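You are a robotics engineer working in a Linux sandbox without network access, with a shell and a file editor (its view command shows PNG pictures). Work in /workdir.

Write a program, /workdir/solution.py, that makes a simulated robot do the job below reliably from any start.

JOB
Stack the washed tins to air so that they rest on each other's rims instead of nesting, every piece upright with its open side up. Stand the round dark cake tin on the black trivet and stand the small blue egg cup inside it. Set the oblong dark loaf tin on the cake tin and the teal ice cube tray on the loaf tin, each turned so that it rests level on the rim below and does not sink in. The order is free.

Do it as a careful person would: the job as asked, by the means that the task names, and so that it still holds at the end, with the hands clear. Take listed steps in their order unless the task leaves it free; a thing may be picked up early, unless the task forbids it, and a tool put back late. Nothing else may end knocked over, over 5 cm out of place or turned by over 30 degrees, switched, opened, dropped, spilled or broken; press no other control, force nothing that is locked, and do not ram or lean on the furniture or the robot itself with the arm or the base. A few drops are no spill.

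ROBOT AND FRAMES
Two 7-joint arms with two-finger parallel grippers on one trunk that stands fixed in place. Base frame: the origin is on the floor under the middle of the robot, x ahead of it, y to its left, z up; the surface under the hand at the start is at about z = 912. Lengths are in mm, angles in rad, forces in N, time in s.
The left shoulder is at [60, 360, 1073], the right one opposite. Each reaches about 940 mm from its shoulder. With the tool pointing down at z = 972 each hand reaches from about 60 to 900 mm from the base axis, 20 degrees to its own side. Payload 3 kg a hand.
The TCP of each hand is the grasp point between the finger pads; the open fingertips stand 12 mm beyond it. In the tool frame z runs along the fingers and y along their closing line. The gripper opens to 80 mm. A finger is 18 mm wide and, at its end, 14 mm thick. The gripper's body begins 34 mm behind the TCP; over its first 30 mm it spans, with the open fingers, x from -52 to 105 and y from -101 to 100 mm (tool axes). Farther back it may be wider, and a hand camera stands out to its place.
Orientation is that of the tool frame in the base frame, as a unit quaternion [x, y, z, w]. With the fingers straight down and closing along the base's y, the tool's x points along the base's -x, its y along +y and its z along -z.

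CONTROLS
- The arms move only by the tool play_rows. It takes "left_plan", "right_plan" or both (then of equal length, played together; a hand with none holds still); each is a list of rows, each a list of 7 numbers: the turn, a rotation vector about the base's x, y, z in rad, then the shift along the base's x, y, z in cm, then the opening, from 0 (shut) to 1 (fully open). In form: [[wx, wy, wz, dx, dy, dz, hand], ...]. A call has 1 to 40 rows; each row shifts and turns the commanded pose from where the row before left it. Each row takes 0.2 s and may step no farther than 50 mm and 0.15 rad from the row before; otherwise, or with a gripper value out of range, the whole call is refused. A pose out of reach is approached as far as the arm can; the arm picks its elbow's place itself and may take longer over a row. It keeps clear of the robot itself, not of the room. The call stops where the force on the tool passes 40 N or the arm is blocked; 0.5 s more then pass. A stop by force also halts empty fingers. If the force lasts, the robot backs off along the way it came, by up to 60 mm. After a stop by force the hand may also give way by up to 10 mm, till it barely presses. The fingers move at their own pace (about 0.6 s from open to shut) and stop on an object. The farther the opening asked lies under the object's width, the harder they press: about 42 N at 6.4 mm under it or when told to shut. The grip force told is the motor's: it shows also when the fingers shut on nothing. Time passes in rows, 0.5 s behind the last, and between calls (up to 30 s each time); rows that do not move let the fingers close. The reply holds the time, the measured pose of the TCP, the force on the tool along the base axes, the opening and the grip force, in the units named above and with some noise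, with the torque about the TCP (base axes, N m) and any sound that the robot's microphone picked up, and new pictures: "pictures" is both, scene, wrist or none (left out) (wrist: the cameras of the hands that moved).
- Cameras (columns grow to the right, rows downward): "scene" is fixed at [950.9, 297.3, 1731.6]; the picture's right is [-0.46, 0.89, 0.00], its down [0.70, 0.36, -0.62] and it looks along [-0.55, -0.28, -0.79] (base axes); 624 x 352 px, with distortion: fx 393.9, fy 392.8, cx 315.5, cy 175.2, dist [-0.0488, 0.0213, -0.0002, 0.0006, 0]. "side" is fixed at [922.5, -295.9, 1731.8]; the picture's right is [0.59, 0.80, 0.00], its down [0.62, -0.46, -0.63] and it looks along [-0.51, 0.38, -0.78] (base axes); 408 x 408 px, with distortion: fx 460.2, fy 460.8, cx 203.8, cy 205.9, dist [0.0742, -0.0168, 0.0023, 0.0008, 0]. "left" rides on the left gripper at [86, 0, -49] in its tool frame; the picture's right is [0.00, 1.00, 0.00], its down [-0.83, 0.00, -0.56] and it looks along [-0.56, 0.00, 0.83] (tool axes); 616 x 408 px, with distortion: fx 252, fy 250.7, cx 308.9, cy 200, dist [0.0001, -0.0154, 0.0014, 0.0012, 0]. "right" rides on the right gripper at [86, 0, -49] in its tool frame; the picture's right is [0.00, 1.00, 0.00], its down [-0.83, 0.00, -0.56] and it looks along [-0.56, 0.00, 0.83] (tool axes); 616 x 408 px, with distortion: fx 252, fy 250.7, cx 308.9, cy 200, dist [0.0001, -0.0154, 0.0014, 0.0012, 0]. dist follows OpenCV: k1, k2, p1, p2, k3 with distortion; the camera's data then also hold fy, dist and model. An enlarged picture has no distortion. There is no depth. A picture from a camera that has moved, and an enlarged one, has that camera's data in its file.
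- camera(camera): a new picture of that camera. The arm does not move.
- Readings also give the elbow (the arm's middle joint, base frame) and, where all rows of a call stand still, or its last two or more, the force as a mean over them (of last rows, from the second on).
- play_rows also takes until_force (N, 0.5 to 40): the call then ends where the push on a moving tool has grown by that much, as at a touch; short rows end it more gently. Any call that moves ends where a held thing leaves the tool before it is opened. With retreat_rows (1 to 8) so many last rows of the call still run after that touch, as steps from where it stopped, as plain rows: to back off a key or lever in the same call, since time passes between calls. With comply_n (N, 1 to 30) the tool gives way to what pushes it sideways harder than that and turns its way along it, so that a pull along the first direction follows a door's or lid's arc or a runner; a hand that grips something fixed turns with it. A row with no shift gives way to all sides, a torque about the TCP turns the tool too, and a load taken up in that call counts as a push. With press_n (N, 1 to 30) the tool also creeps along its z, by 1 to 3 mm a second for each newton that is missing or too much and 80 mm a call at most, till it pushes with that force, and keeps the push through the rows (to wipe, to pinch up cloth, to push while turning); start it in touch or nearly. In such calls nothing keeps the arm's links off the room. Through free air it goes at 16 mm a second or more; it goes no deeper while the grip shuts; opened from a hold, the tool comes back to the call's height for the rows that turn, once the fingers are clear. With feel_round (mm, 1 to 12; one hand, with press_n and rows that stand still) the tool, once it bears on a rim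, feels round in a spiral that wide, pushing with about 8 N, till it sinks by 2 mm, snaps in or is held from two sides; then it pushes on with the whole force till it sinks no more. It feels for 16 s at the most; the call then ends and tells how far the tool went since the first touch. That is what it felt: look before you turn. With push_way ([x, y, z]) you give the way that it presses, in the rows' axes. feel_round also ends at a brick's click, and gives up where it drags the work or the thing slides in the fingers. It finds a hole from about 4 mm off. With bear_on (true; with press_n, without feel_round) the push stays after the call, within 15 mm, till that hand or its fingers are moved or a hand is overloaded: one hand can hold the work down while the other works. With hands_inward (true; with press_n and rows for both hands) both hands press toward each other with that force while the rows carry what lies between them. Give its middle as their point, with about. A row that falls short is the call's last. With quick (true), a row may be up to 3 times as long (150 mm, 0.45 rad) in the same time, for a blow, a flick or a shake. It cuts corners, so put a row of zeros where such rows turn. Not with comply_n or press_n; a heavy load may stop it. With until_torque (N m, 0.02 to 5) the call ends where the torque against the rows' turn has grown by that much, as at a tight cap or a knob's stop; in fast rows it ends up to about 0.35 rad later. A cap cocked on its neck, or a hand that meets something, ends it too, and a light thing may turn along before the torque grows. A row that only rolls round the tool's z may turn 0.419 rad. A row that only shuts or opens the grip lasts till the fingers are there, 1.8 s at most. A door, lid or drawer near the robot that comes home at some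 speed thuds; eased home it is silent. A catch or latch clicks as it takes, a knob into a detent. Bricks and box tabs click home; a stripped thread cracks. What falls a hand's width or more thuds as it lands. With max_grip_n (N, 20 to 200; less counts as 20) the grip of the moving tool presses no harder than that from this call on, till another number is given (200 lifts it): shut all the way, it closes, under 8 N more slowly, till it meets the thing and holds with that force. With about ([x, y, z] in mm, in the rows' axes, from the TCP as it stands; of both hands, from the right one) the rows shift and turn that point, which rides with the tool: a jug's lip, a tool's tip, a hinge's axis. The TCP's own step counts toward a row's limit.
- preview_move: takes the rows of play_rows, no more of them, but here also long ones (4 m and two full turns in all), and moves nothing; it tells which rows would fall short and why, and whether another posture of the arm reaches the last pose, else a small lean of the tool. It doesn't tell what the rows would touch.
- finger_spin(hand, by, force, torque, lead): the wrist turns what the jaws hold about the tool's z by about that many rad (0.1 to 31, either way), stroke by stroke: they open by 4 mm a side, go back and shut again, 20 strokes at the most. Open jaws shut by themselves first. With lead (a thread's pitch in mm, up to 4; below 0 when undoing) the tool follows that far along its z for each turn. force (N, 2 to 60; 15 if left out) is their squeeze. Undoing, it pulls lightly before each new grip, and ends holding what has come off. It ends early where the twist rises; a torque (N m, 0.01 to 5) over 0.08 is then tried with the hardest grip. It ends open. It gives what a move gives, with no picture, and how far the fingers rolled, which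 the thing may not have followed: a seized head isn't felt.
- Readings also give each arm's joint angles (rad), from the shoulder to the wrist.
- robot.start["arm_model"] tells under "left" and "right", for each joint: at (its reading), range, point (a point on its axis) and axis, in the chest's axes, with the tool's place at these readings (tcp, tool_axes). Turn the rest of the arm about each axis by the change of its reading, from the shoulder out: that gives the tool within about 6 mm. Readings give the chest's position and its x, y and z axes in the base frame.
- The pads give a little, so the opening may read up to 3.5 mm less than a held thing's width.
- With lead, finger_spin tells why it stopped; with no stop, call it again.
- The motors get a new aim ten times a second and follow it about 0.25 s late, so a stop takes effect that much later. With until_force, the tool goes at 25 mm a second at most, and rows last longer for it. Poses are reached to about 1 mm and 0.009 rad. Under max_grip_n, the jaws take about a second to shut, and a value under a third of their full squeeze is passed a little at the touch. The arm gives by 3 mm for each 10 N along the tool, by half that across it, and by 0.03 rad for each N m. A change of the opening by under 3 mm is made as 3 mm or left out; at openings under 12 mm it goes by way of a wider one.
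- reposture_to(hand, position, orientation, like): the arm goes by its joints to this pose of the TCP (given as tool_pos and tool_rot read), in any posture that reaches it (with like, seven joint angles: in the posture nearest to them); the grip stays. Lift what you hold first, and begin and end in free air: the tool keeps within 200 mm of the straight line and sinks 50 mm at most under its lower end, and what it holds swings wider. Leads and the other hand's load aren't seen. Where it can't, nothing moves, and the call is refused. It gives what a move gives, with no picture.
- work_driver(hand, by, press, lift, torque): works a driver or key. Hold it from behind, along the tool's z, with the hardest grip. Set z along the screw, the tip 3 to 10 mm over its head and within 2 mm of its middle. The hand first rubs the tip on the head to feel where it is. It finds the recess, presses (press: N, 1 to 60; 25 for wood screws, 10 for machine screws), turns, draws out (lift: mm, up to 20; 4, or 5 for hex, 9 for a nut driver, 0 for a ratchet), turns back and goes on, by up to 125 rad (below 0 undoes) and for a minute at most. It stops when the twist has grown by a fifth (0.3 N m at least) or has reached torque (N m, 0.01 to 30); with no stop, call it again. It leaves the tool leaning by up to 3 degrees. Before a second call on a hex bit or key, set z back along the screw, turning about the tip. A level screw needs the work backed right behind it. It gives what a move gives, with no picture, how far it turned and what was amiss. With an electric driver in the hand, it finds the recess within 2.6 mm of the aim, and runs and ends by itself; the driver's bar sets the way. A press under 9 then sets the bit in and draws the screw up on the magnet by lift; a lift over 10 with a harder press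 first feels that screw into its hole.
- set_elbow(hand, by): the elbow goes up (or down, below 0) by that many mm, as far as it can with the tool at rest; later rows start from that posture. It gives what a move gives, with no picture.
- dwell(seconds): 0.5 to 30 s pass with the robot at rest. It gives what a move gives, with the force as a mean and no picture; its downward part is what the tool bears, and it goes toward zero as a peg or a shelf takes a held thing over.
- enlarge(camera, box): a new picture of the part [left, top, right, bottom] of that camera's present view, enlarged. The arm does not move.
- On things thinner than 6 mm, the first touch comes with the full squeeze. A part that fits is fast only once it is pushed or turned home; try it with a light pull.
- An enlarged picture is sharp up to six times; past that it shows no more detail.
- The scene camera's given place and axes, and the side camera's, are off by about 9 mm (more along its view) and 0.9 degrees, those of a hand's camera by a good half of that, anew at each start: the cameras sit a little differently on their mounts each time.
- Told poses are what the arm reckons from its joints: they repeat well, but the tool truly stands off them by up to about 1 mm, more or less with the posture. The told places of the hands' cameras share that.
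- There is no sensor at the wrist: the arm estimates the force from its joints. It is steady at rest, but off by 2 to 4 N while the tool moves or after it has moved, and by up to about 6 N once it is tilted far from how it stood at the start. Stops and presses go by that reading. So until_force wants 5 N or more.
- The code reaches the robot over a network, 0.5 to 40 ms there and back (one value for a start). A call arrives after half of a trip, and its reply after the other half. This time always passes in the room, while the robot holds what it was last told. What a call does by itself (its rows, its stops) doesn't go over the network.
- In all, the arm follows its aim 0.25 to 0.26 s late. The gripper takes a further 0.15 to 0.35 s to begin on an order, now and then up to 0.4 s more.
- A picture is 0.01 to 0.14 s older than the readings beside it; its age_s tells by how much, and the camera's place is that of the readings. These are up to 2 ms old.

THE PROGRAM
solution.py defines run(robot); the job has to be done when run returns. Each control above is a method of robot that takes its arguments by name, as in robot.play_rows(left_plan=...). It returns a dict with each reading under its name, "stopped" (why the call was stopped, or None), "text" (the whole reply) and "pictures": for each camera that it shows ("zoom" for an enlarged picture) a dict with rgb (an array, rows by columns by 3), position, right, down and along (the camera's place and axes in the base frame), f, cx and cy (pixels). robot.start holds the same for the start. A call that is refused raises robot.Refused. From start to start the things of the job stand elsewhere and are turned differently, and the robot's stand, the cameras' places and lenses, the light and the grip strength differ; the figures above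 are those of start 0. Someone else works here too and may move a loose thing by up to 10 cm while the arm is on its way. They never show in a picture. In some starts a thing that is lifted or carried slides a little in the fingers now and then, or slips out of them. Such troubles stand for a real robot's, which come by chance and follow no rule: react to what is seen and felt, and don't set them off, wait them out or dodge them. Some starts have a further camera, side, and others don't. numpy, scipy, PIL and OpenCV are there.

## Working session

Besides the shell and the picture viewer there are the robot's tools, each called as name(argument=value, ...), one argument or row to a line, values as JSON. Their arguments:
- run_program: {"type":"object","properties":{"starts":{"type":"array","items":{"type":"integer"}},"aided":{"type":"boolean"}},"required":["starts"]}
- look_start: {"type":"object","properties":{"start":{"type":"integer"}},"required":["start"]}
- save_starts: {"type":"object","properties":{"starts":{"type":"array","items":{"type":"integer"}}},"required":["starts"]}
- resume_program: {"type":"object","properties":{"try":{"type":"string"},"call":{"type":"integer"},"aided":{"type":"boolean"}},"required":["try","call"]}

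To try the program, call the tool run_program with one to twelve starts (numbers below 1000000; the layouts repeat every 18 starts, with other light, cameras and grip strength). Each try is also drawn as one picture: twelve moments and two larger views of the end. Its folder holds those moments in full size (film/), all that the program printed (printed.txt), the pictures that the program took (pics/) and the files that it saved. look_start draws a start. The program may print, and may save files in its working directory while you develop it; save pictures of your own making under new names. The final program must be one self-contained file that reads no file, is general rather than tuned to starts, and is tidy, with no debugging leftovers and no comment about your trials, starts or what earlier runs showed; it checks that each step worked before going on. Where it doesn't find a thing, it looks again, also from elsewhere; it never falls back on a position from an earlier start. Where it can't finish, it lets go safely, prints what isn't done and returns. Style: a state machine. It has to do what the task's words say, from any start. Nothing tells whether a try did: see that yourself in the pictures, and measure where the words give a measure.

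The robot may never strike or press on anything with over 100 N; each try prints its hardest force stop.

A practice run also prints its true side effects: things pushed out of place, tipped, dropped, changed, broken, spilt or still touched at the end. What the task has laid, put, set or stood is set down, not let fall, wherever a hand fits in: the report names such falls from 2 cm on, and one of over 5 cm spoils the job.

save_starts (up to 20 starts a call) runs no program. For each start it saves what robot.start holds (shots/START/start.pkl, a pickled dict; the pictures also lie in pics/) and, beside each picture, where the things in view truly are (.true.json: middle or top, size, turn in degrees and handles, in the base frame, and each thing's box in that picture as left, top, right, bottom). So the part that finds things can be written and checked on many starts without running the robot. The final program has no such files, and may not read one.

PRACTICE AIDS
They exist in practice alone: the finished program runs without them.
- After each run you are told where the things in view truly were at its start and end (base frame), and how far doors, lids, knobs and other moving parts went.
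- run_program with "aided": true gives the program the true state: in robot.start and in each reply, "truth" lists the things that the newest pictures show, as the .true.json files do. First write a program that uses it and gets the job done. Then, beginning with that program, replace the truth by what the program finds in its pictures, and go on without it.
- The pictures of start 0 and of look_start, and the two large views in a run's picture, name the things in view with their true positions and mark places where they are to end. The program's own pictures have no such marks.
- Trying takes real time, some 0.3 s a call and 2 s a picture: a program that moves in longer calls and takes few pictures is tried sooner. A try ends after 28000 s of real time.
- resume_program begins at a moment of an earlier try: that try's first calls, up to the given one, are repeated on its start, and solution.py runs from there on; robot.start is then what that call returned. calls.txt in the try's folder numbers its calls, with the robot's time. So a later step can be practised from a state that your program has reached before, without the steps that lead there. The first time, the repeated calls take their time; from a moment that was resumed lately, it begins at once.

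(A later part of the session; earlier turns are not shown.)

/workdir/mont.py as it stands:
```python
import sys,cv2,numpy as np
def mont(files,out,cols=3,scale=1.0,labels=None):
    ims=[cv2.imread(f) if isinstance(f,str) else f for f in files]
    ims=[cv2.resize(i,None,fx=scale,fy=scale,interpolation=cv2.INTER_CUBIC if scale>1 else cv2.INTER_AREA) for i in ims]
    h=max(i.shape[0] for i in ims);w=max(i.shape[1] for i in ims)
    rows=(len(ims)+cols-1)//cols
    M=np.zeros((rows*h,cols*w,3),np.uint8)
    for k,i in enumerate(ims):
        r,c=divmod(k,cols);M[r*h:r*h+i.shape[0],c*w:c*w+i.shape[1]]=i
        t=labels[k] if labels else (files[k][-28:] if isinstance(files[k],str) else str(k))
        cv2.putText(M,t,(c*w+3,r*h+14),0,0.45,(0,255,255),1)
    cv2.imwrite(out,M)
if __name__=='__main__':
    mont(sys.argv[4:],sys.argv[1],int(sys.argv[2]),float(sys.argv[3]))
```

View /workdir/v/a.png

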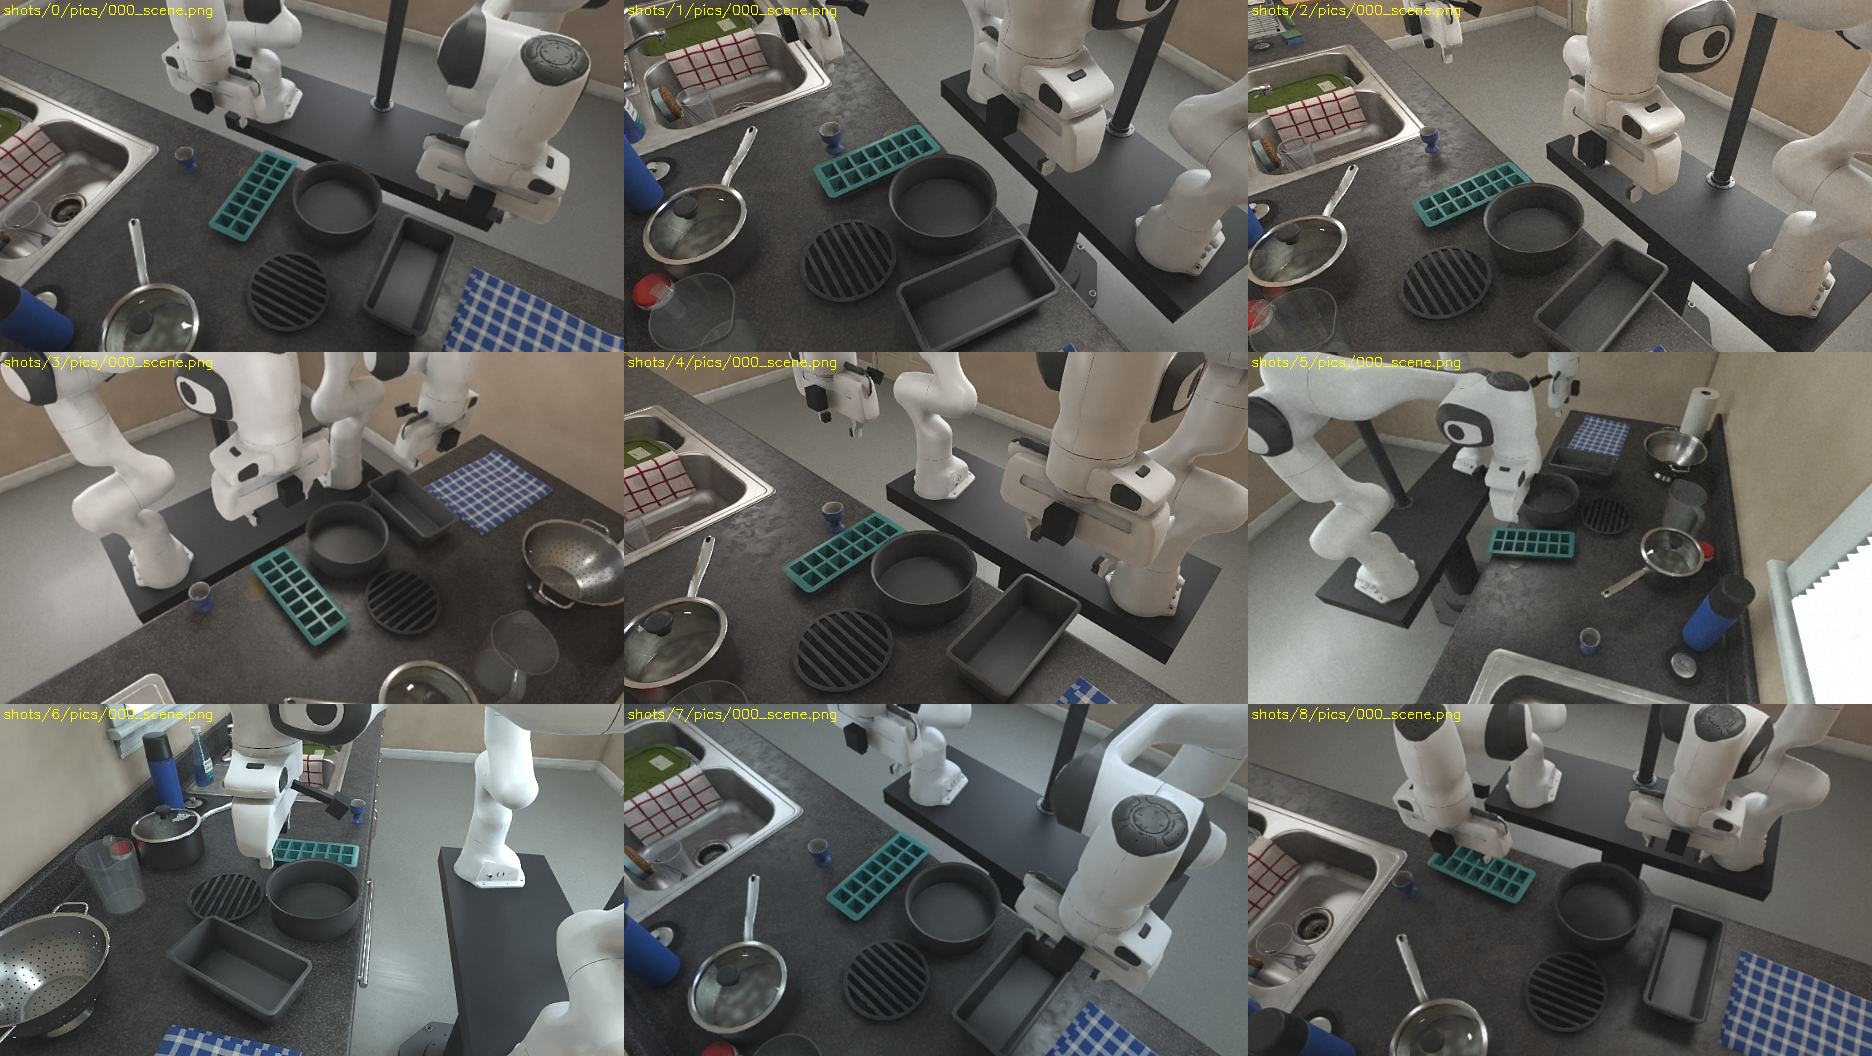

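View /workdir/v/b.png

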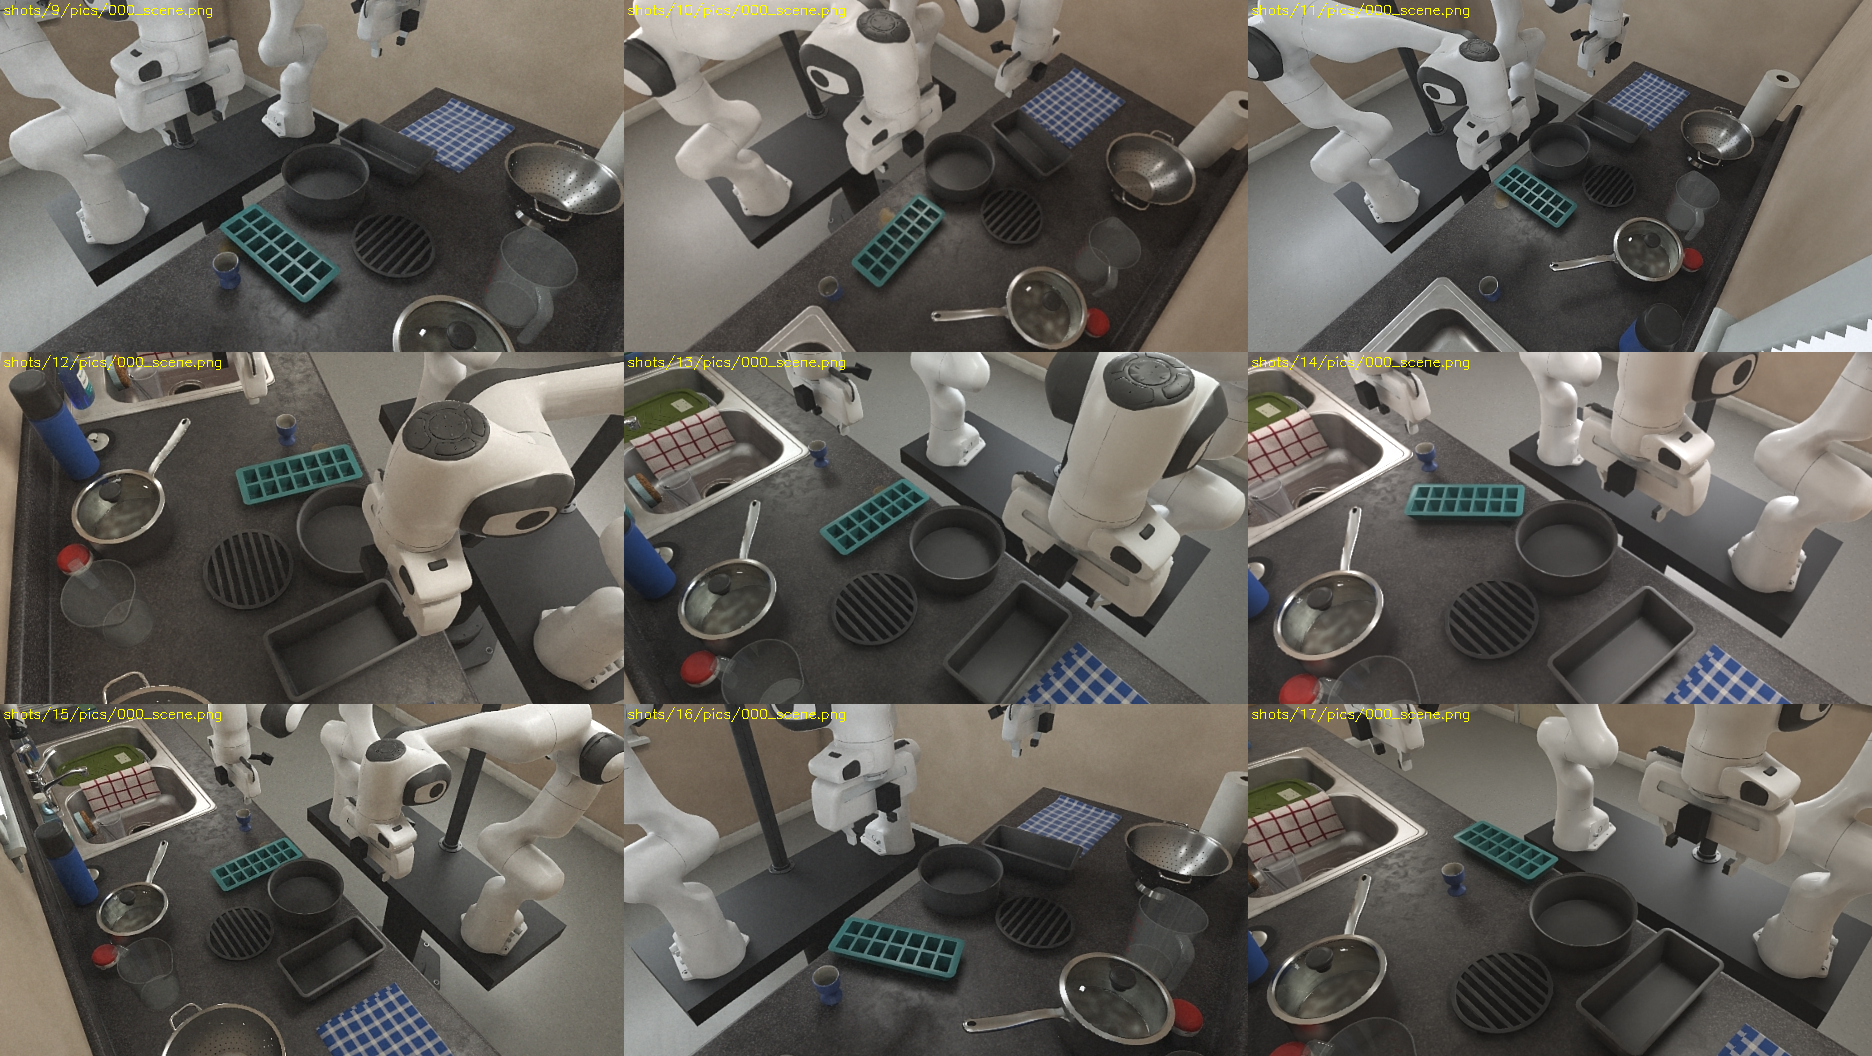

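View /workdir/v/c.png

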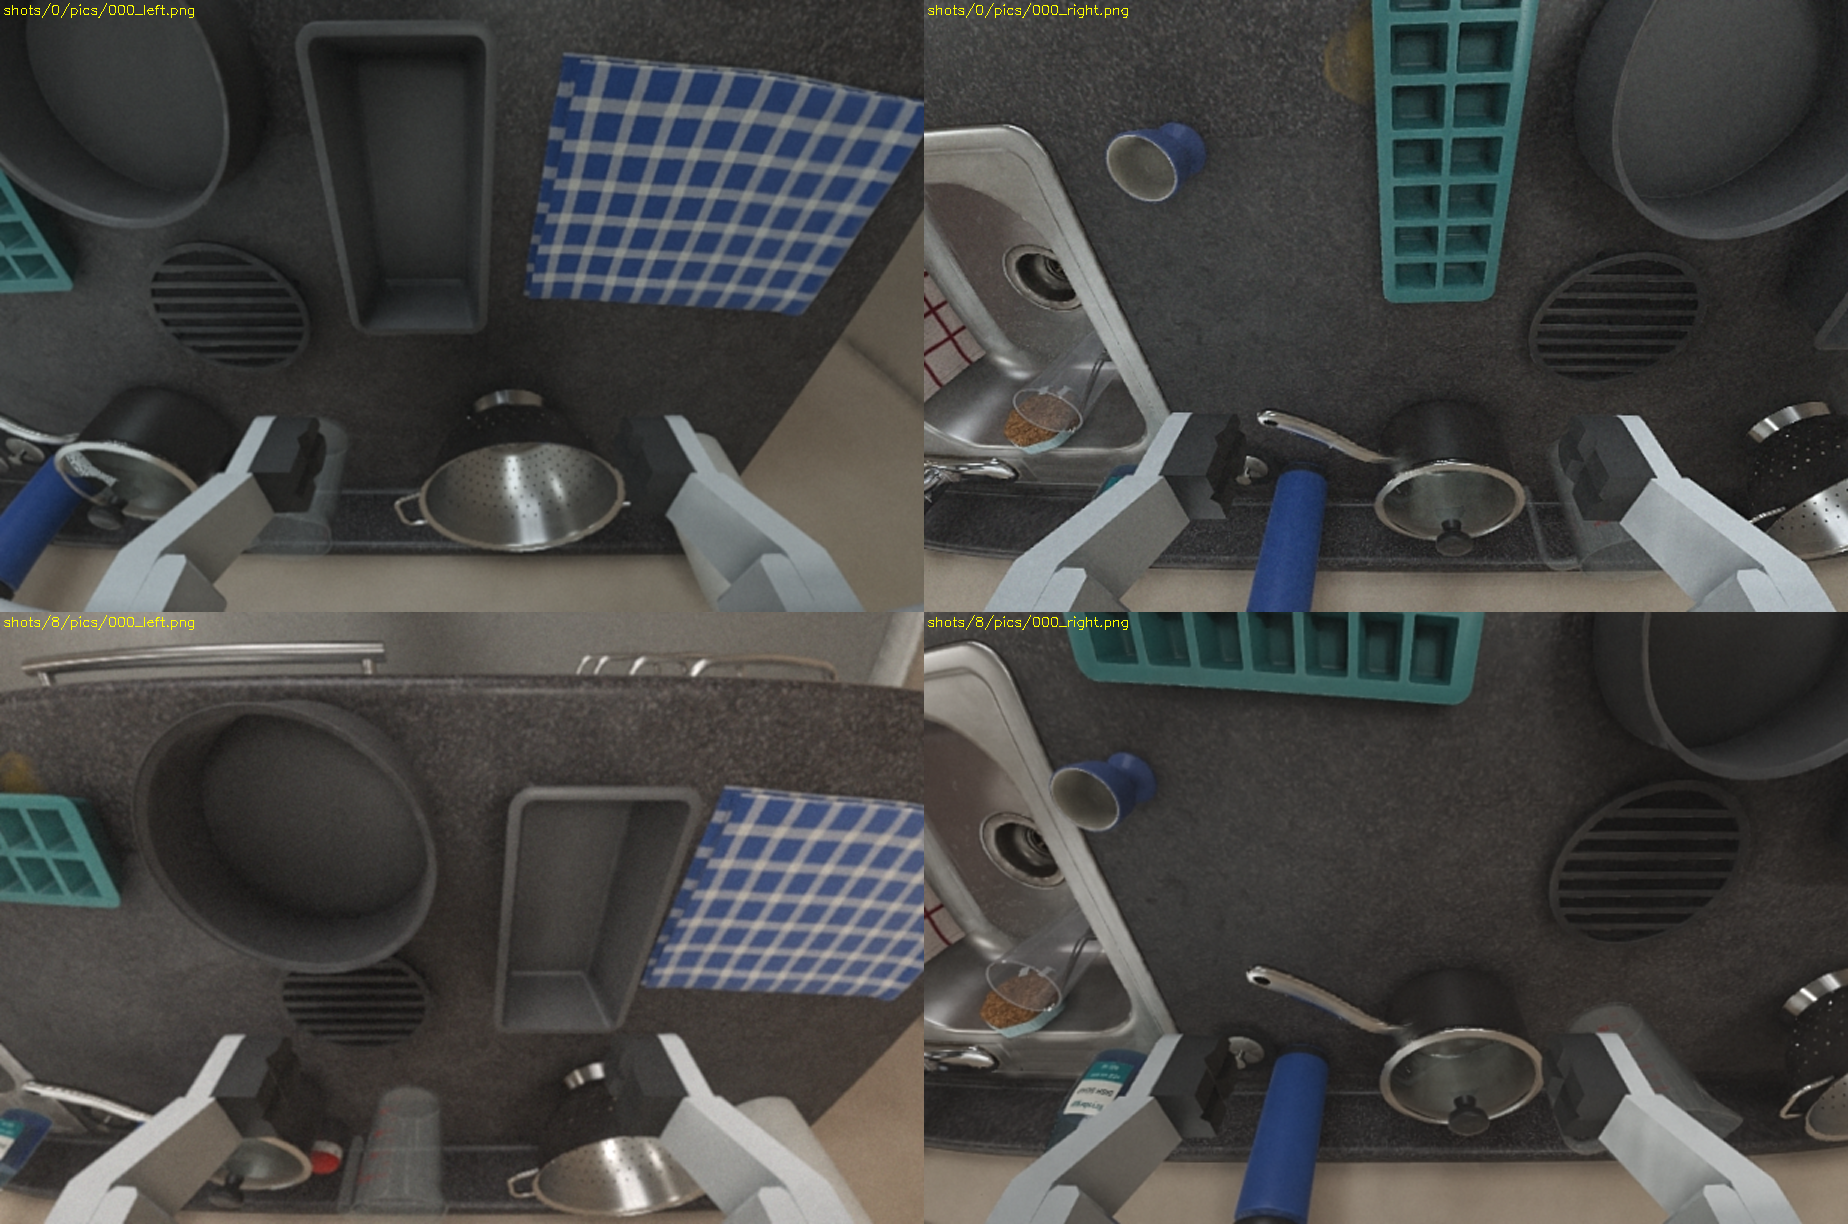

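```bash
cd /workdir; mkdir -p src; cat > src/explib.py <<'E'
import numpy as np, cv2, pickle, math, time
from scipy.spatial.transform import Rotation as Rot

def down(yaw=0.0, tilt=0.0, roll=0.0):
    """yaw about base z; tilt: fingers lean toward tool -x (away from camera); roll about tool x"""
    R0=np.diag([-1.,1.,-1.])
    return Rot.from_euler('z',yaw).as_matrix()@R0@Rot.from_euler('y',-tilt).as_matrix()@Rot.from_euler('x',roll).as_matrix()

class X:
    def __init__(s,robot):
        s.r=robot; s.last=robot.start; s.st=dict(robot.start); s.grip={'left':1.0,'right':1.0}; s.log=[]; s.truth={}
        s.upd(robot.start,'start')
    def upd(s,rep,tag=''):
        s.last=rep
        for k,v in rep.items(): s.st[k]=v
        tr=rep.get('truth')
        if tr:
            if isinstance(tr,dict): tr=tr.get('things',tr)
            for t in tr: s.truth[t['name']]=t
        if rep.get('pictures'):
            s.log.append((tag,{k:v for k,v in s.st.items() if k!='arm_model'},dict(s.truth)))
        return rep
    def pose(s,h):
        return np.array(s.st[h+'_tool_pos'],float),Rot.from_quat(s.st[h+'_tool_rot']).as_matrix()
    def rows(s,h,p,R,grip=None,step=40,astep=0.13,frm=None):
        p0,R0=frm or s.pose(h)
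        if R is None: R=R0
        if grip is not None: s.grip[h]=grip
        w=Rot.from_matrix(R@R0.T).as_rotvec(); d=np.array(p,float)-p0
        n=max(1,int(math.ceil(max(np.linalg.norm(d)/step,np.linalg.norm(w)/astep))))
        return [list(map(float,w/n))+list(map(float,d/n/10))+[s.grip[h]] for _ in range(n)]
    def move(s,h,p,R=None,grip=None,step=40,astep=0.13,tag='',pictures='none',**kw):
        rows=s.rows(h,p,R,grip,step,astep)
        while rows:
            last=len(rows)<=40
            rep=s.upd(s.r.play_rows(**{h+'_plan':rows[:40]},pictures=pictures if last else 'none',**kw),tag); rows=rows[40:]
            if rep['stopped']: break
        s.say(h,tag,p)
        return rep
    def say(s,h,tag='',p=None):
        q,R=s.pose(h)
        print(tag,h,'t',s.st['clock'],'at',q,'err',None if p is None else np.round(q-np.array(p),1),'F',s.st[h+'_wrist_force'],'M',s.st[h+'_moment'],'w',s.st[h+'_gripper_width'],s.st[h+'_gripper_force'],'stop',s.last['stopped'])
    def hand(s,h,g,n=1,tag='grip',**kw):
        s.grip[h]=g
        rep=s.upd(s.r.play_rows(**{h+'_plan':[[0,0,0,0,0,0,g]]*n},pictures='none',**kw),tag); s.say(h,tag); return rep
    def cam(s,c,tag=''):
        return s.upd(s.r.camera(camera=c),tag)['pictures'][c]
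    def zoom(s,c,P,half,tag=''):
        pic=s.r.start['pictures'][c] if c in('scene','side') else s.cam(c,tag+'_full')
        v=np.array(P)-pic['position']; z=v@pic['along']
        u=pic['cx']+pic['f']*(v@pic['right'])/z; w=pic['cy']+pic['f']*(v@pic['down'])/z; r=pic['f']*half/z
        H,W=pic['rgb'].shape[:2]
        box=[int(max(0,u-r)),int(max(0,w-r*0.7)),int(min(W,u+r)),int(min(H,w+r*0.7))]
        try:
            rep=s.upd(s.r.enlarge(camera=c,box=box),tag); return rep['pictures']['zoom']
        except s.r.Refused as e: print('refused',e)
    def save(s,name='log.pkl'):
        pickle.dump(s.log,open(name,'wb'))
E
cat > src/e1.py <<'E'
def run(robot):
    x=X(robot)
    print(robot.start.get('truth'))
    T={k:np.array(v['centre']) for k,v in x.truth.items()}
    x.move('left',[400,500,1250],down(0),tag='park')
    print(x.last['text'])
    x.move('right',[400,-450,1250],down(0),tag='park')
    for n,h in [('cake tin',140),('trivet',120),('loaf tin',170),('ice cube tray',170),('egg cup',50)]:
        z=x.zoom('scene',T[n],h,'scene_'+n)
        print(x.last['text'], {k:(v.shape if k=='rgb' else v) for k,v in z.items()})
    # straight down views
    for n,h in [('egg cup','right'),('ice cube tray','right'),('cake tin','right')]:
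        R=down(0,-0.594); c=np.array([T[n][0],T[n][1],1200.])
        x.move(h,c-R@np.array([86,0,-49.]),R,tag='top_'+n)
        x.zoom(h,T[n],{'egg cup':50,'ice cube tray':200,'cake tin':170}[n],'top_'+n)
    # side view
    x.move('right',[430,-315,1100],down(0,0),tag='low')
    x.move('right',[430,-315,1010],down(0,0.5),tag='low')
    x.zoom('right',T['egg cup'],70,'low_cup')
    x.move('right',[513,-250,1100],down(1.57,0.0),tag='low')
    x.move('right',[513,-230,1010],down(1.57,0.55),tag='low')
    x.zoom('right',T['ice cube tray'],160,'low_tray')
    x.move('right',[513,-230,1200],down(1.57,0.0),tag='low')
    x.move('right',[400,-450,1250],down(0),tag='park')
    for n,h in [('loaf tin','left'),('trivet','left')]:
        R=down(0,-0.594); c=np.array([T[n][0],T[n][1],1200.])
        x.move(h,c-R@np.array([86,0,-49.]),R,tag='top_'+n)
        x.zoom(h,T[n],{'loaf tin':220,'trivet':150}[n],'top_'+n)
    x.move('left',[550,520,1200],down(0,0.0),tag='low')
    x.move('left',[550,520,1100],down(-1.57,0.0),tag='low')
    x.move('left',[550,500,1010],down(-1.57,0.6),tag='low')
    x.zoom('left',T['loaf tin'],170,'low_loaf')
    x.save()
E
cat src/explib.py src/e1.py > solution.py
```

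```text
(no output)
```

run_program(
  starts=[0],
  aided=true,
)

```text
start 0: the program ran to its end; ended at 40 s after 37 calls; force stops 0; side effects: none; picture: runs/002_start0/film.png
truly, at the start (base frame, mm): cake tin middle [455.0, 100.0, 949.0], turned -91.0 degrees; trivet middle [690.0, 100.0, 921.0], turned -90.0 degrees; egg cup middle [514.0, -315.0, 943.0], turned -93.0 degrees; loaf tin middle [550.0, 320.0, 947.0], turned 0.0 degrees; ice cube tray middle [513.0, -97.0, 928.0], turned -178.0 degrees; tea towel middle [568.0, 600.0, 915.0], its own corners [[443.0, 442.0, 913.0], [448.0, 443.0, 915.0], [447.0, 450.0, 916.0], [448.0, 454.0, 918.0]], 26% lying open; saucepan lid middle [903.0, -66.0, 1027.0], turned -130.0 degrees; saucepan middle [850.0, -130.0, 961.0], turned -130.0 degrees
truly, at the end (base frame, mm): cake tin middle [455.0, 100.0, 949.0], turned -91.0 degrees; trivet middle [690.0, 100.0, 921.0], turned -90.0 degrees; egg cup middle [514.0, -315.0, 943.0], turned -93.0 degrees; loaf tin middle [550.0, 320.0, 947.0], turned 0.0 degrees; ice cube tray middle [513.0, -97.0, 928.0], turned -178.0 degrees; tea towel middle [568.0, 600.0, 915.0], its own corners [[443.0, 442.0, 913.0], [448.0, 443.0, 915.0], [447.0, 450.0, 916.0], [448.0, 454.0, 918.0]], 26% lying open; colander middle [890.0, 430.0, 974.0], turned -80.0 degrees; second left unit drawer middle [656.0, 520.0, 623.0], slid to 0.0 (shut 0.0, open 600.0)
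truly, parts that move: second left unit drawer slides from 0 (shut) to 600 (open) mm: 0 at the start, 0 to 0 on the way, 0 at the end
, -0.2829, -0.7865]), 'f': 1193.2, 'cx': 17.2, 'cy': -133.3, 'age_s': 0.087, 'rgb': (350, 624, 3)}
3.62 times; it has an f, cx and cy of its own {'position': array([ 950.9,  297.3, 1731.6]), 'right': array([-0.458 ,  0.8889,  0.    ]), 'down': array([ 0.6991,  0.3602, -0.6176]), 'along': array([-0.549 , -0.2829, -0.7865]), 'f': 1424.4, 'cx': 532.3, 'cy': 106.2, 'age_s': 0.083, 'rgb': (350, 624, 3)}
13.31 times; it has an f, cx and cy of its own {'position': array([ 950.9,  297.3, 1731.6]), 'right': array([-0.458 ,  0.8889,  0.    ]), 'down': array([ 0.6991,  0.3602, -0.6176]), 'along': array([-0.549 , -0.2829, -0.7865]), 'f': 5243.8, 'cx': 2073.5, 'cy': 379.1, 'age_s': 0.09, 'rgb': (350, 624, 3)}
top_egg cup right t 6.8 at [ 557.9 -314.5 1111.4] err [0.1 0.5 0.1] F [-0.5, 0.5, 0.0] M [0.05, 0.04, 0.0] w 79.9 0.0 stop None
top_ice cube tray right t 9.4 at [ 557.3  -98.6 1111.3] err [ 0.5 -1.6  0. ] F [-1.7, -0.5, -0.2] M [0.03, -0.07, -0.04] w 79.9 0.0 stop None
top_cake tin right t 11.3 at [ 499.   100.3 1111.2] err [ 0.2  0.3 -0.1] F [1.3, 0.9, -1.7] M [-0.08, 0.19, -0.08] w 79.9 0.1 stop None
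low right t 14.9 at [ 430.  -314.  1100.4] err [0.  1.  0.4] F [0.6, 0.4, -1.0] M [0.05, 0.05, 0.0] w 79.9 0.1 stop None
low right t 16.9 at [ 429.1 -315.1 1009.1] err [-0.9 -0.1 -0.9] F [1.0, 1.3, 1.1] M [-0.13, 0.25, -0.07] w 79.9 0.0 stop None
low right t 20.2 at [ 514.3 -250.2 1100.8] err [ 1.3 -0.2  0.8] F [0.1, 0.2, -0.4] M [-0.05, 0.16, -0.05] w 79.9 0.0 stop None
low right t 21.9 at [ 511.8 -230.3 1009.8] err [-1.2 -0.3 -0.2] F [1.5, 0.9, 0.3] M [-0.16, 0.23, 0.15] w 79.9 0.0 stop None
low right t 23.5 at [ 513.6 -230.7 1200.1] err [ 0.6 -0.7  0.1] F [0.3, 0.4, -0.8] M [-0.03, 0.05, 0.04] w 79.9 0.1 stop None
park right t 26.6 at [ 399.6 -449.8 1248.8] err [-0.4  0.2 -1.2] F [1.0, 1.4, 0.7] M [-0.15, 0.2, -0.09] w 79.9 0.0 stop None
top_loaf tin left t 29.5 at [ 593.   320.8 1112. ] err [-0.8  0.8  0.7] F [3.9, 0.3, 1.9] M [-0.26, 0.44, -0.09] w 79.9 0.1 stop None
top_trivet left t 31.4 at [ 671.6  195.3 1110.8] err [-62.2  95.3  -0.5] F [3.6, -0.5, 1.4] M [-0.1, 0.33, -0.1] w 79.9 0.1 stop None
low left t 34.3 at [ 550.4  519.9 1200.1] err [ 0.4 -0.1  0.1] F [2.2, -0.6, 0.7] M [0.03, 0.28, -0.11] w 79.9 0.1 stop None
low left t 37.7 at [ 550.1  520.1 1100. ] err [0.1 0.1 0. ] F [2.4, -0.5, 3.1] M [0.17, 0.36, 0.01] w 79.9 0.1 stop None
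low left t 40.0 at [ 549.6  499.8 1008.7] err [-0.4 -0.2 -1.3] F [2.7, 0.5, 0.9] M [0.04, 0.28, -0.1] w 79.9 0.0 stop None
```

```bash
cd /workdir; ls runs/002_start0 runs/002_start0/pics | head -80 | tr '\n' ' '; head -c 2500 runs/002_start0/printed.txt | tail -c 1200; python3 mont.py v/a.png 3 1 runs/002_start0/pics/*zoom*.png
```

```text
runs/002_start0: calls.txt film film.png log.pkl pics printed.txt solution.py  runs/002_start0/pics: 000_left.json 000_left.png 000_right.json 000_right.png 000_scene.json 000_scene.png 000_side.json 000_side.png 003_zoom.json 003_zoom.png 004_zoom.json 004_zoom.png 005_zoom.json 005_zoom.png 006_zoom.json 006_zoom.png 007_zoom.json 007_zoom.png 010_right.json 010_right.png 011_zoom.json 011_zoom.png 013_right.json 013_right.png 014_zoom.json 014_zoom.png 016_right.json 016_right.png 017_zoom.json 017_zoom.png 021_right.json 021_right.png 022_zoom.json 022_zoom.png 026_right.json 026_right.png 027_zoom.json 027_zoom.png 032_left.json 032_left.png 033_zoom.json 033_zoom.png 035_left.json 035_left.png 036_zoom.json 036_zoom.png 042_left.json 042_left.png 043_zoom.json 043_zoom.png  'foot_top_z': [912.0, 1009.0], 'handles': [[780.0, -214.0, 997.0]]}]
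park left t 2.4 at [ 400.6  499.6 1249.5] err [ 0.6 -0.4 -0.5] F [1.3, -2.0, 1.8] M [0.15, 0.1, -0.2] w 79.9 0.1 stop None
clock: 2.4
left_tool_pos: [400.6, 499.6, 1249.5]
left_tool_rot: [0.001, 1.0, 0.0, 0.0]
left_wrist_force: [1.3, -2.0, 1.8]
left_moment: [0.15, 0.1, -0.2]
left_gripper_width: 79.9
left_gripper_force: 0.1
left_joint angles: [-0.084, -0.602, -0.215, 2.173, -0.122, 1.56, -0.262]
left_elbow: [-54.1, 368.1, 1378.9]
right_tool_pos: [520.5, -137.5, 1196.7]
right_tool_rot: [0.0, 1.0, 0.0, 0.0]
right_wrist_force: [0.5, 0.8, 0.7]
right_moment: [-0.04, 0.05, 0.02]
right_gripper_width: 79.9
right_gripper_force: 0.1
right_joint angles: [0.342, -0.162, 0.098, 1.93, 0.016, 1.374, 0.436]
right_elbow: [85.0, -342.0, 1398.0]
left joints allow a turn about the tool's z of: [4.538, -3.665]
chest position: [-0.1, 0.2, 1073.0]
chest axes: [[1.0, 0.0, 0.0001], [0.0, 1.0, 0.0], [-0.0001, 0.0, 1.0]]
park right t 4.7 at [ 399.8 -450.2 1250.2] err [-0.2 -0.2  0.2] F [-0.2, 1.1, 0.2] M [-0.08, -0.06, 0.01] w 79.9 0.1 stop None
4.25 times; it has an f, cx and cy of its own {'position': array([ 950.9,  297.3, 1731.6]), 'rig
```

View /workdir/v/a.png

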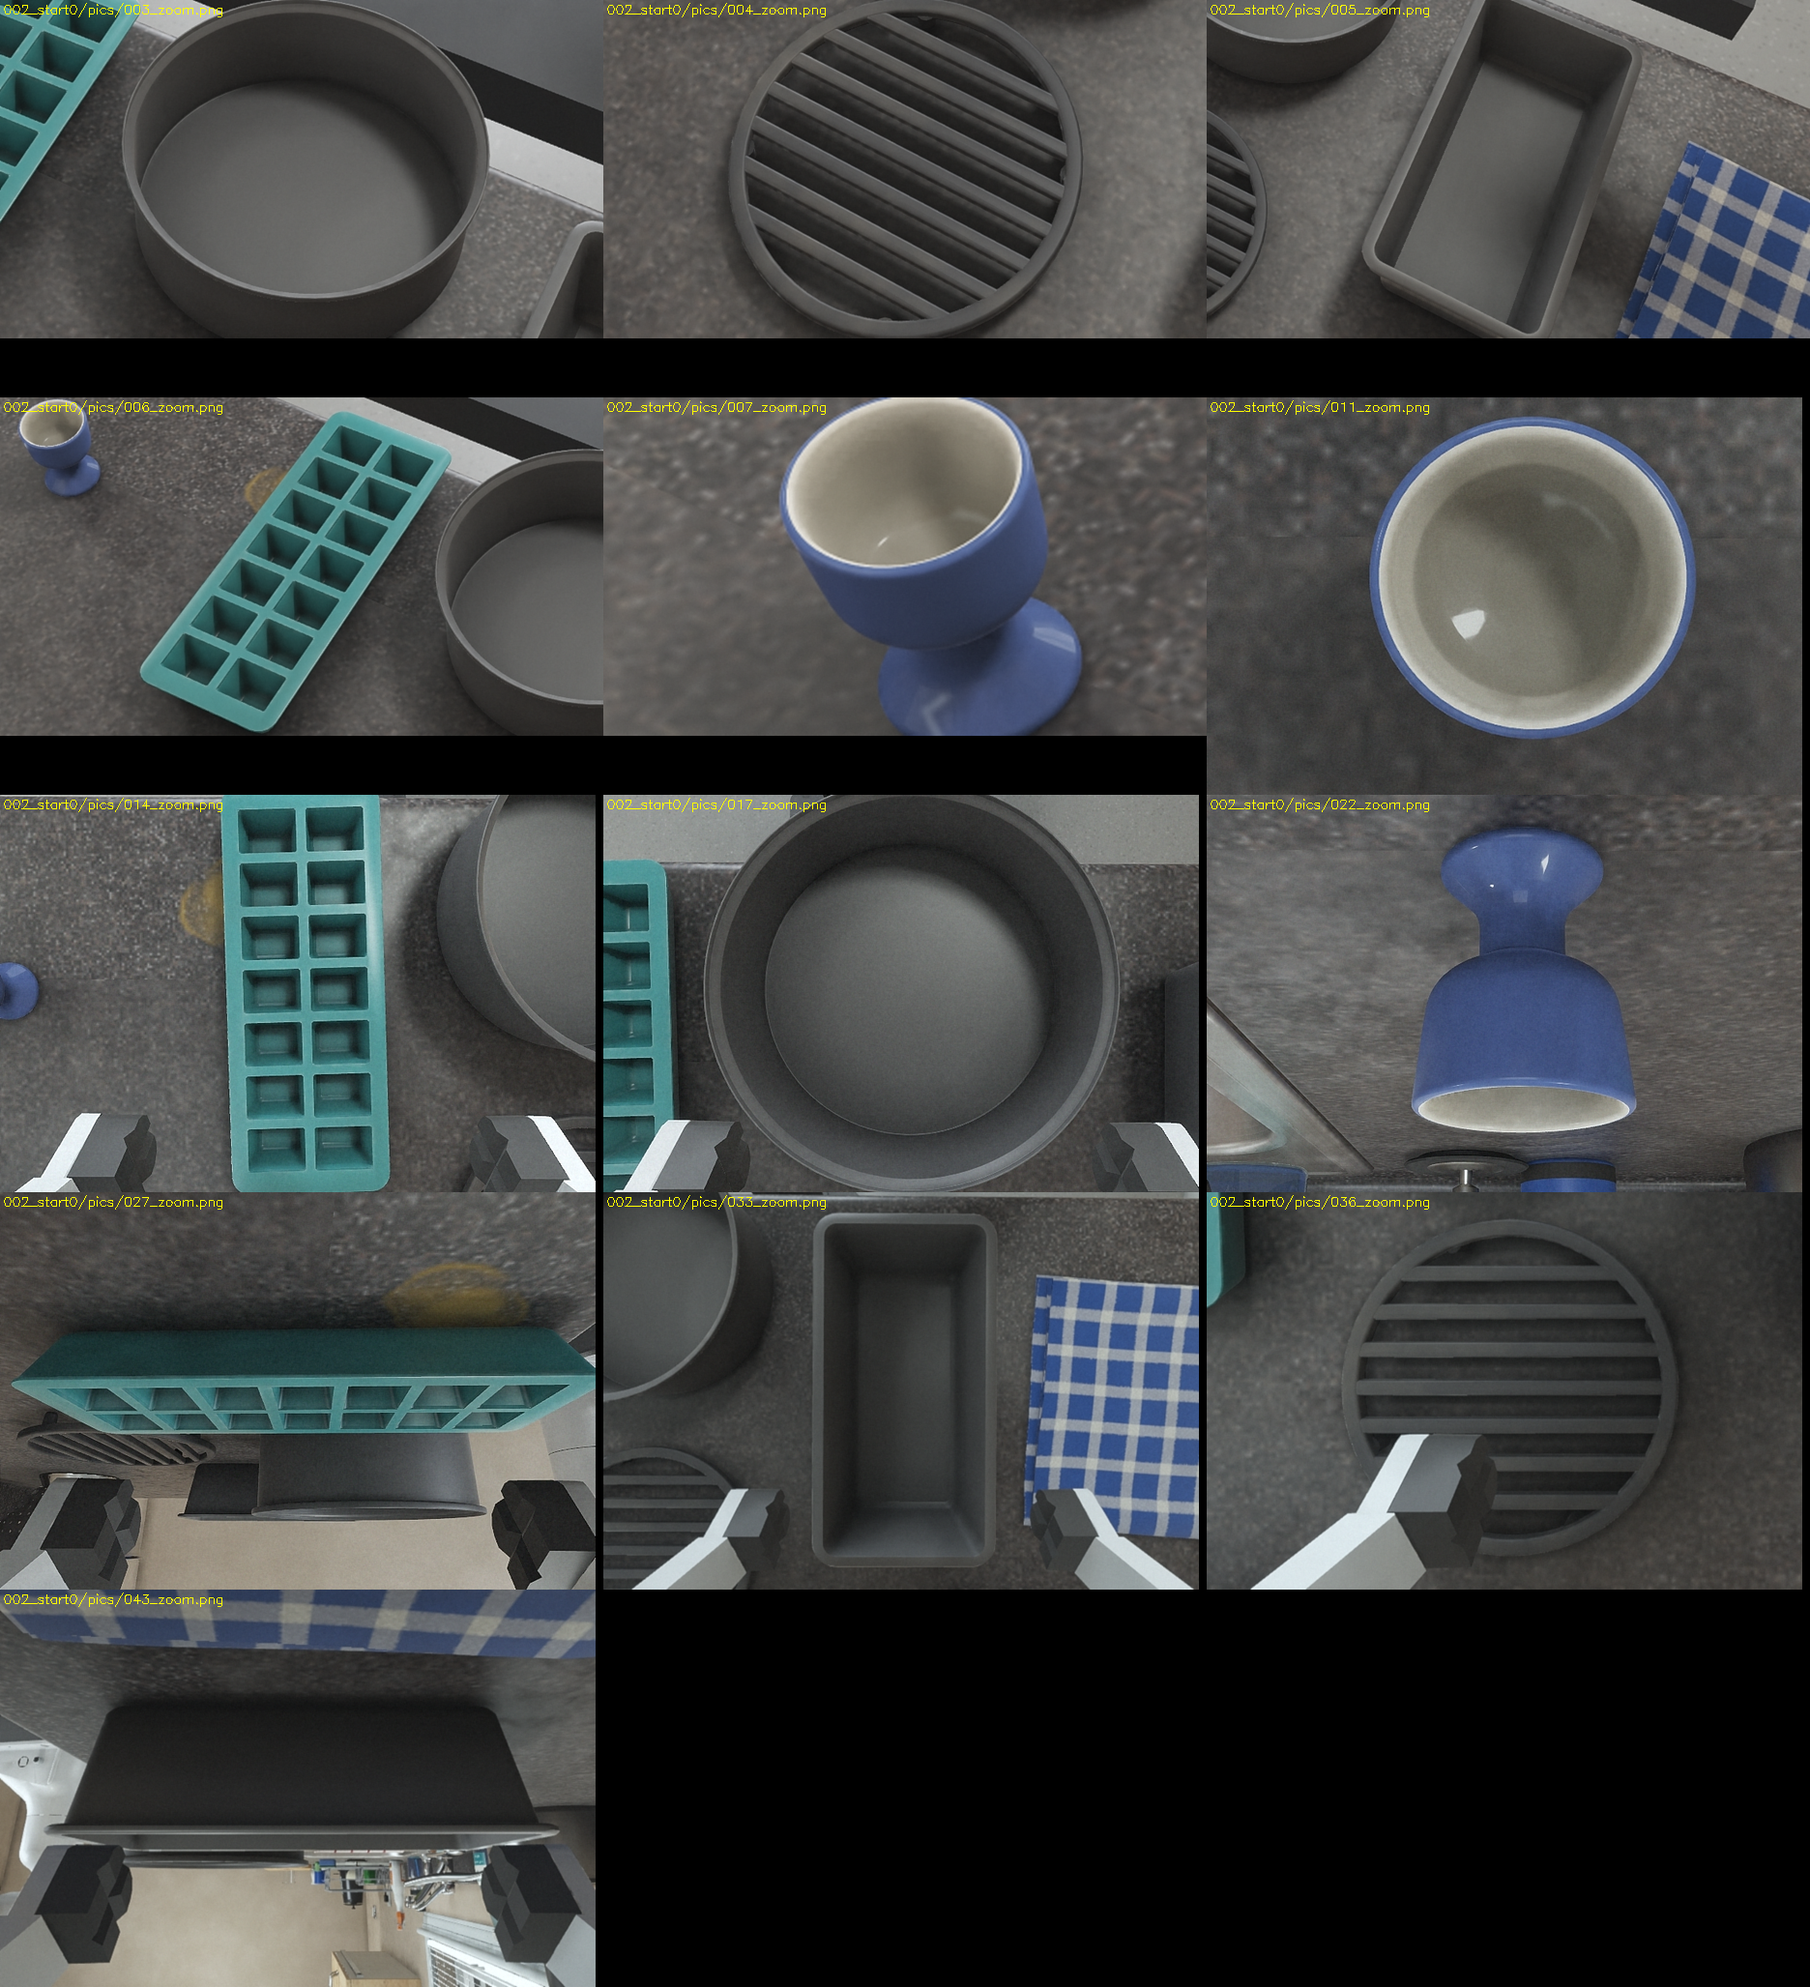

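```bash
cd /workdir; cat > meas.py <<'E'
import pickle,numpy as np,cv2
L=pickle.load(open('runs/002_start0/log.pkl','rb'))
Z={t:s['pictures']['zoom'] for t,s,_ in L if 'zoom' in s['pictures']}
def proj(p,P):
    v=P-p['position'];z=v@p['along'];return np.stack([p['cx']+p['f']*(v@p['right'])/z,p['cy']+p['f']*(v@p['down'])/z],-1)
def prof(p,c,d,z,rng):
    t=np.arange(*rng,0.25);P=np.array([c[0],c[1],z])+t[:,None]*np.array([d[0],d[1],0]);n=np.array([-d[1],d[0],0])
    g=cv2.cvtColor(p['rgb'],cv2.COLOR_RGB2GRAY).astype(np.float32)
    v=0
    for o in np.linspace(-3,3,13):
        uv=proj(p,P+o*n).astype(np.float32);v=v+cv2.remap(g,uv[None,:,0],uv[None,:,1],cv2.INTER_LINEAR)[0]/13
    from scipy.ndimage import gaussian_filter1d as G
    dv=G(v,2,order=1)*4
    return [(float(t[i]),round(float(dv[i]),1)) for i in range(1,len(t)-1) if abs(dv[i])>2.5 and abs(dv[i])>=abs(dv[i-1]) and abs(dv[i])>abs(dv[i+1])]
if __name__=='__main__':
    print(Z.keys())
    print('cake rim',prof(Z['top_cake tin'],(455,100),(0,1),987,(-115,115)))
    print('cake floor',prof(Z['top_cake tin'],(455,100),(0,1),914,(-105,105)))
    print('loaf y',prof(Z['top_loaf tin'],(550,320),(0,1),982,(-75,75)))
    print('loaf x',prof(Z['top_loaf tin'],(550,320),(1,0),982,(-135,135)))
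    print('loaf floor y',prof(Z['top_loaf tin'],(630,320),(0,1),914,(-65,65)))
    print('loaf floor x',prof(Z['top_loaf tin'],(550,320),(1,0),914,(-135,135)))
    a=np.radians(2);u=(np.cos(a),np.sin(a));v=(-np.sin(a),np.cos(a))
    print('tray y',prof(Z['top_ice cube tray'],(513,-97),v,944,(-60,60)))
    print('tray x',prof(Z['top_ice cube tray'],(513,-77),u,944,(-140,140)))
    print('triv x',prof(Z['top_trivet'],(690,120),(1,0),930,(-100,100)))
    print('triv y',prof(Z['top_trivet'],(680,100),(0,1),930,(-100,100)))
    print('cup',prof(Z['top_egg cup'],(514,-315),(0,1),974,(-30,30)))
    # vertical-plane rectification
    def vert(p,c,d,rng,zr,s):
        t=np.arange(*rng,1/s);z=np.arange(zr[1],zr[0],-1/s);T,Zz=np.meshgrid(t,z)
        P=np.stack([c[0]+T*d[0],c[1]+T*d[1],Zz],-1);uv=proj(p,P).astype(np.float32)
        im=cv2.remap(p['rgb'][...,::-1],uv[...,0],uv[...,1],cv2.INTER_CUBIC)
        im=np.clip((im/255.)**0.6*255,0,255).astype(np.uint8)
        for k in range(int(rng[0]//10*10),int(rng[1]),10): cv2.line(im,(int((k-rng[0])*s),0),(int((k-rng[0])*s),im.shape[0] if k%50==0 else 12),(0,255,255),1)
        for k in range(912,zr[1],10): cv2.line(im,(0,int((zr[1]-k)*s)),(im.shape[1],int((zr[1]-k)*s)),(0,0,255),1)
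        return im
    import mont
    mont.mont([vert(Z['low_cup'],(514,-315),(0,1),(-40,40),(900,990),5),vert(Z['low_loaf'],(550,368),(1,0),(-140,140),(900,1000),4),vert(Z['low_tray'],(513,-140),u,(-140,140),(900,960),4)],'v/a.png',1)
E
python3 meas.py
```

```text
dict_keys(['scene_cake tin', 'scene_trivet', 'scene_loaf tin', 'scene_ice cube tray', 'scene_egg cup', 'top_egg cup', 'top_ice cube tray', 'top_cake tin', 'low_cup', 'low_tray', 'top_loaf tin', 'top_trivet', 'low_loaf'])
cake rim [(-114.5, 2.8), (-111.75, 7.7), (-103.25, 43.1), (-102.0, -25.3), (-100.25, 14.5), (-94.25, -16.6), (-73.5, -2.7), (-71.5, 22.4), (-70.25, -3.3), (-66.0, 2.9), (60.75, -3.2), (64.75, -5.6), (66.75, -5.0), (68.75, -6.7), (75.0, -3.3), (77.75, 3.0), (80.5, 4.4), (92.5, 3.1), (102.5, 18.7), (108.25, -17.8), (110.25, 17.5), (111.5, -24.0), (113.5, 5.9)]
cake floor [(-96.25, 22.1), (-94.75, -5.1), (-89.0, 2.6), (81.5, -2.5), (86.5, -4.3), (89.75, -4.3), (92.25, -5.6), (96.75, -2.5), (100.25, -3.3), (104.0, 3.2)]
loaf y [(-62.75, 15.1), (-55.0, -24.5), (-31.25, 4.1), (32.25, -5.2), (35.0, -4.9), (40.5, 2.8), (56.5, 14.7), (58.25, -3.0), (64.75, -5.5), (70.75, 3.0)]
loaf x [(-134.25, 5.7), (-132.5, -15.3), (-130.0, -4.1), (-127.25, -4.1), (-123.75, 28.0), (-122.0, -7.5), (-116.25, -18.8), (75.25, 8.1), (79.5, -4.1), (86.25, 2.6), (90.75, 3.1), (99.25, 2.6), (112.0, 2.9), (113.75, -10.7), (119.25, 5.0), (120.75, -15.1)]
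loaf floor y []
loaf floor x [(99.0, 7.5), (104.5, -3.3), (119.5, 2.5)]
tray y [(-55.5, -5.8), (-51.25, -3.4), (-49.5, 68.2), (-48.0, -7.2), (-39.75, 3.4), (-38.0, -45.2), (-35.0, -3.7), (-33.25, -3.1), (-32.0, -4.0), (-30.25, 5.7), (-28.75, 7.2), (-24.75, 3.1), (-14.0, -2.9), (-9.5, -11.2), (-6.25, -6.8), (-2.5, 13.4), (0.5, 60.2), (2.25, -5.4), (5.75, 5.3), (7.25, -49.5), (9.25, -6.6), (10.5, 6.7), (12.0, 12.6), (15.25, 3.3), (29.25, -5.6), (32.0, -13.1), (35.0, -11.0), (38.25, 9.9), (40.0, 6.4), (42.0, 4.5), (46.0, 58.7), (48.5, 2.8), (55.0, -6.4), (57.25, -36.7)]
tray x [(-135.0, 110.1), (-128.0, 5.3), (-126.5, -60.7), (-121.0, -3.4), (-116.25, -2.8), (-111.75, -4.3), (-106.75, 16.4), (-104.25, 18.1), (-101.75, 4.7), (-97.25, 34.6), (-95.5, -4.3), (-92.0, 5.4), (-90.5, -67.0), (-86.25, -2.6), (-84.0, -3.2), (-80.5, -3.2), (-78.75, -5.6), (-74.75, 17.0), (-71.75, 16.8), (-69.5, 5.4), (-65.25, -3.8), (-62.75, -2.6), (-61.25, 36.6), (-59.75, -6.0), (-56.25, 5.3), (-54.5, -65.5), (-50.5, -4.4), (-48.25, -5.5), (-46.25, -7.0), (-42.75, 11.3), (-40.0, 15.3), (-36.0, 5.5), (-32.5, -2.5), (-29.5, -8.2), (-27.0, -18.9), (-25.5, 60.3), (-24.0, -8.6), (-20.25, 3.8), (-18.75, -70.6), (-14.25, -12.2), (-10.75, 7.2), (-7.0, 13.6), (-3.75, 3.4), (2.25, -5.9), (4.0, 6.0), (5.5, -15.4), (7.25, 5.4), (10.25, 29.1), (12.25, -2.7), (15.5, 4.2), (17.25, -67.6), (22.25, 6.1), (25.25, 12.4), (29.5, 2.8), (34.0, -3.7), (36.5, 3.3), (38.0, -17.4), (40.0, 5.7), (44.0, 10.2), (46.25, 25.3), (47.75, -6.9), (51.5, 7.8), (53.0, -78.7), (59.0, 12.8), (62.0, 3.0), (65.5, -2.8), (67.0, 6.4), (68.0, -4.4), (69.0, 5.3), (70.5, -15.5), (72.25, 3.1), (79.0, 8.6), (82.0, 17.7), (83.75, -4.8), (87.25, 5.7), (88.75, -63.4), (90.25, 6.4), (92.0, 8.6), (94.25, 4.9), (97.75, -3.8), (99.25, 9.9), (100.5, -8.9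), (101.5, 4.3), (102.75, -14.7), (110.75, 2.8), (114.0, 10.9), (118.0, 14.8), (119.5, -3.0), (133.0, -90.3)]
triv x [(-89.0, 6.3), (-83.75, -2.6), (-80.75, -17.3), (-77.5, 3.2), (-73.75, 3.5), (-72.5, 3.5), (-66.75, 11.8), (-61.5, -3.7), (-59.25, -19.9), (-56.5, 3.9), (-52.5, 5.2), (-46.75, 15.6), (-39.25, -22.3), (-37.25, 2.9), (-33.0, 5.1), (-29.75, -3.4), (-26.75, 21.5), (-19.0, -18.1), (-16.0, 3.2), (-14.0, 5.9), (-6.75, 15.8), (0.75, -21.0), (3.0, 2.6), (5.25, 3.9), (13.25, 15.9), (20.75, -22.5), (25.0, 3.1), (31.5, 7.9), (33.25, 15.5), (40.75, -19.3), (51.0, 7.5), (53.0, 16.5), (61.0, -20.7), (72.5, 9.1), (74.5, 12.8), (83.5, -6.5), (87.0, 3.8)]
triv y [(-98.5, -2.6), (-96.25, 4.7), (-92.0, -2.7), (-90.0, 3.3), (-87.25, -3.8), (-85.75, 8.0), (-84.5, -4.3), (-77.5, -18.9), (-73.25, 4.7), (-71.25, 2.7), (-68.0, 4.6), (81.5, 16.6), (89.25, -7.3), (90.5, -8.7), (93.0, 2.8), (94.5, 3.1)]
cup [(-27.75, -2.7), (-19.5, 63.5), (-18.0, -16.8), (-14.0, -18.9), (-9.25, 3.1), (-7.75, 5.1), (-6.75, 5.3), (-3.0, -14.1), (6.5, -6.7), (8.0, -6.6), (11.5, 2.8), (20.0, 6.7), (22.25, 10.5), (26.75, 28.1), (28.5, -63.0)]
```

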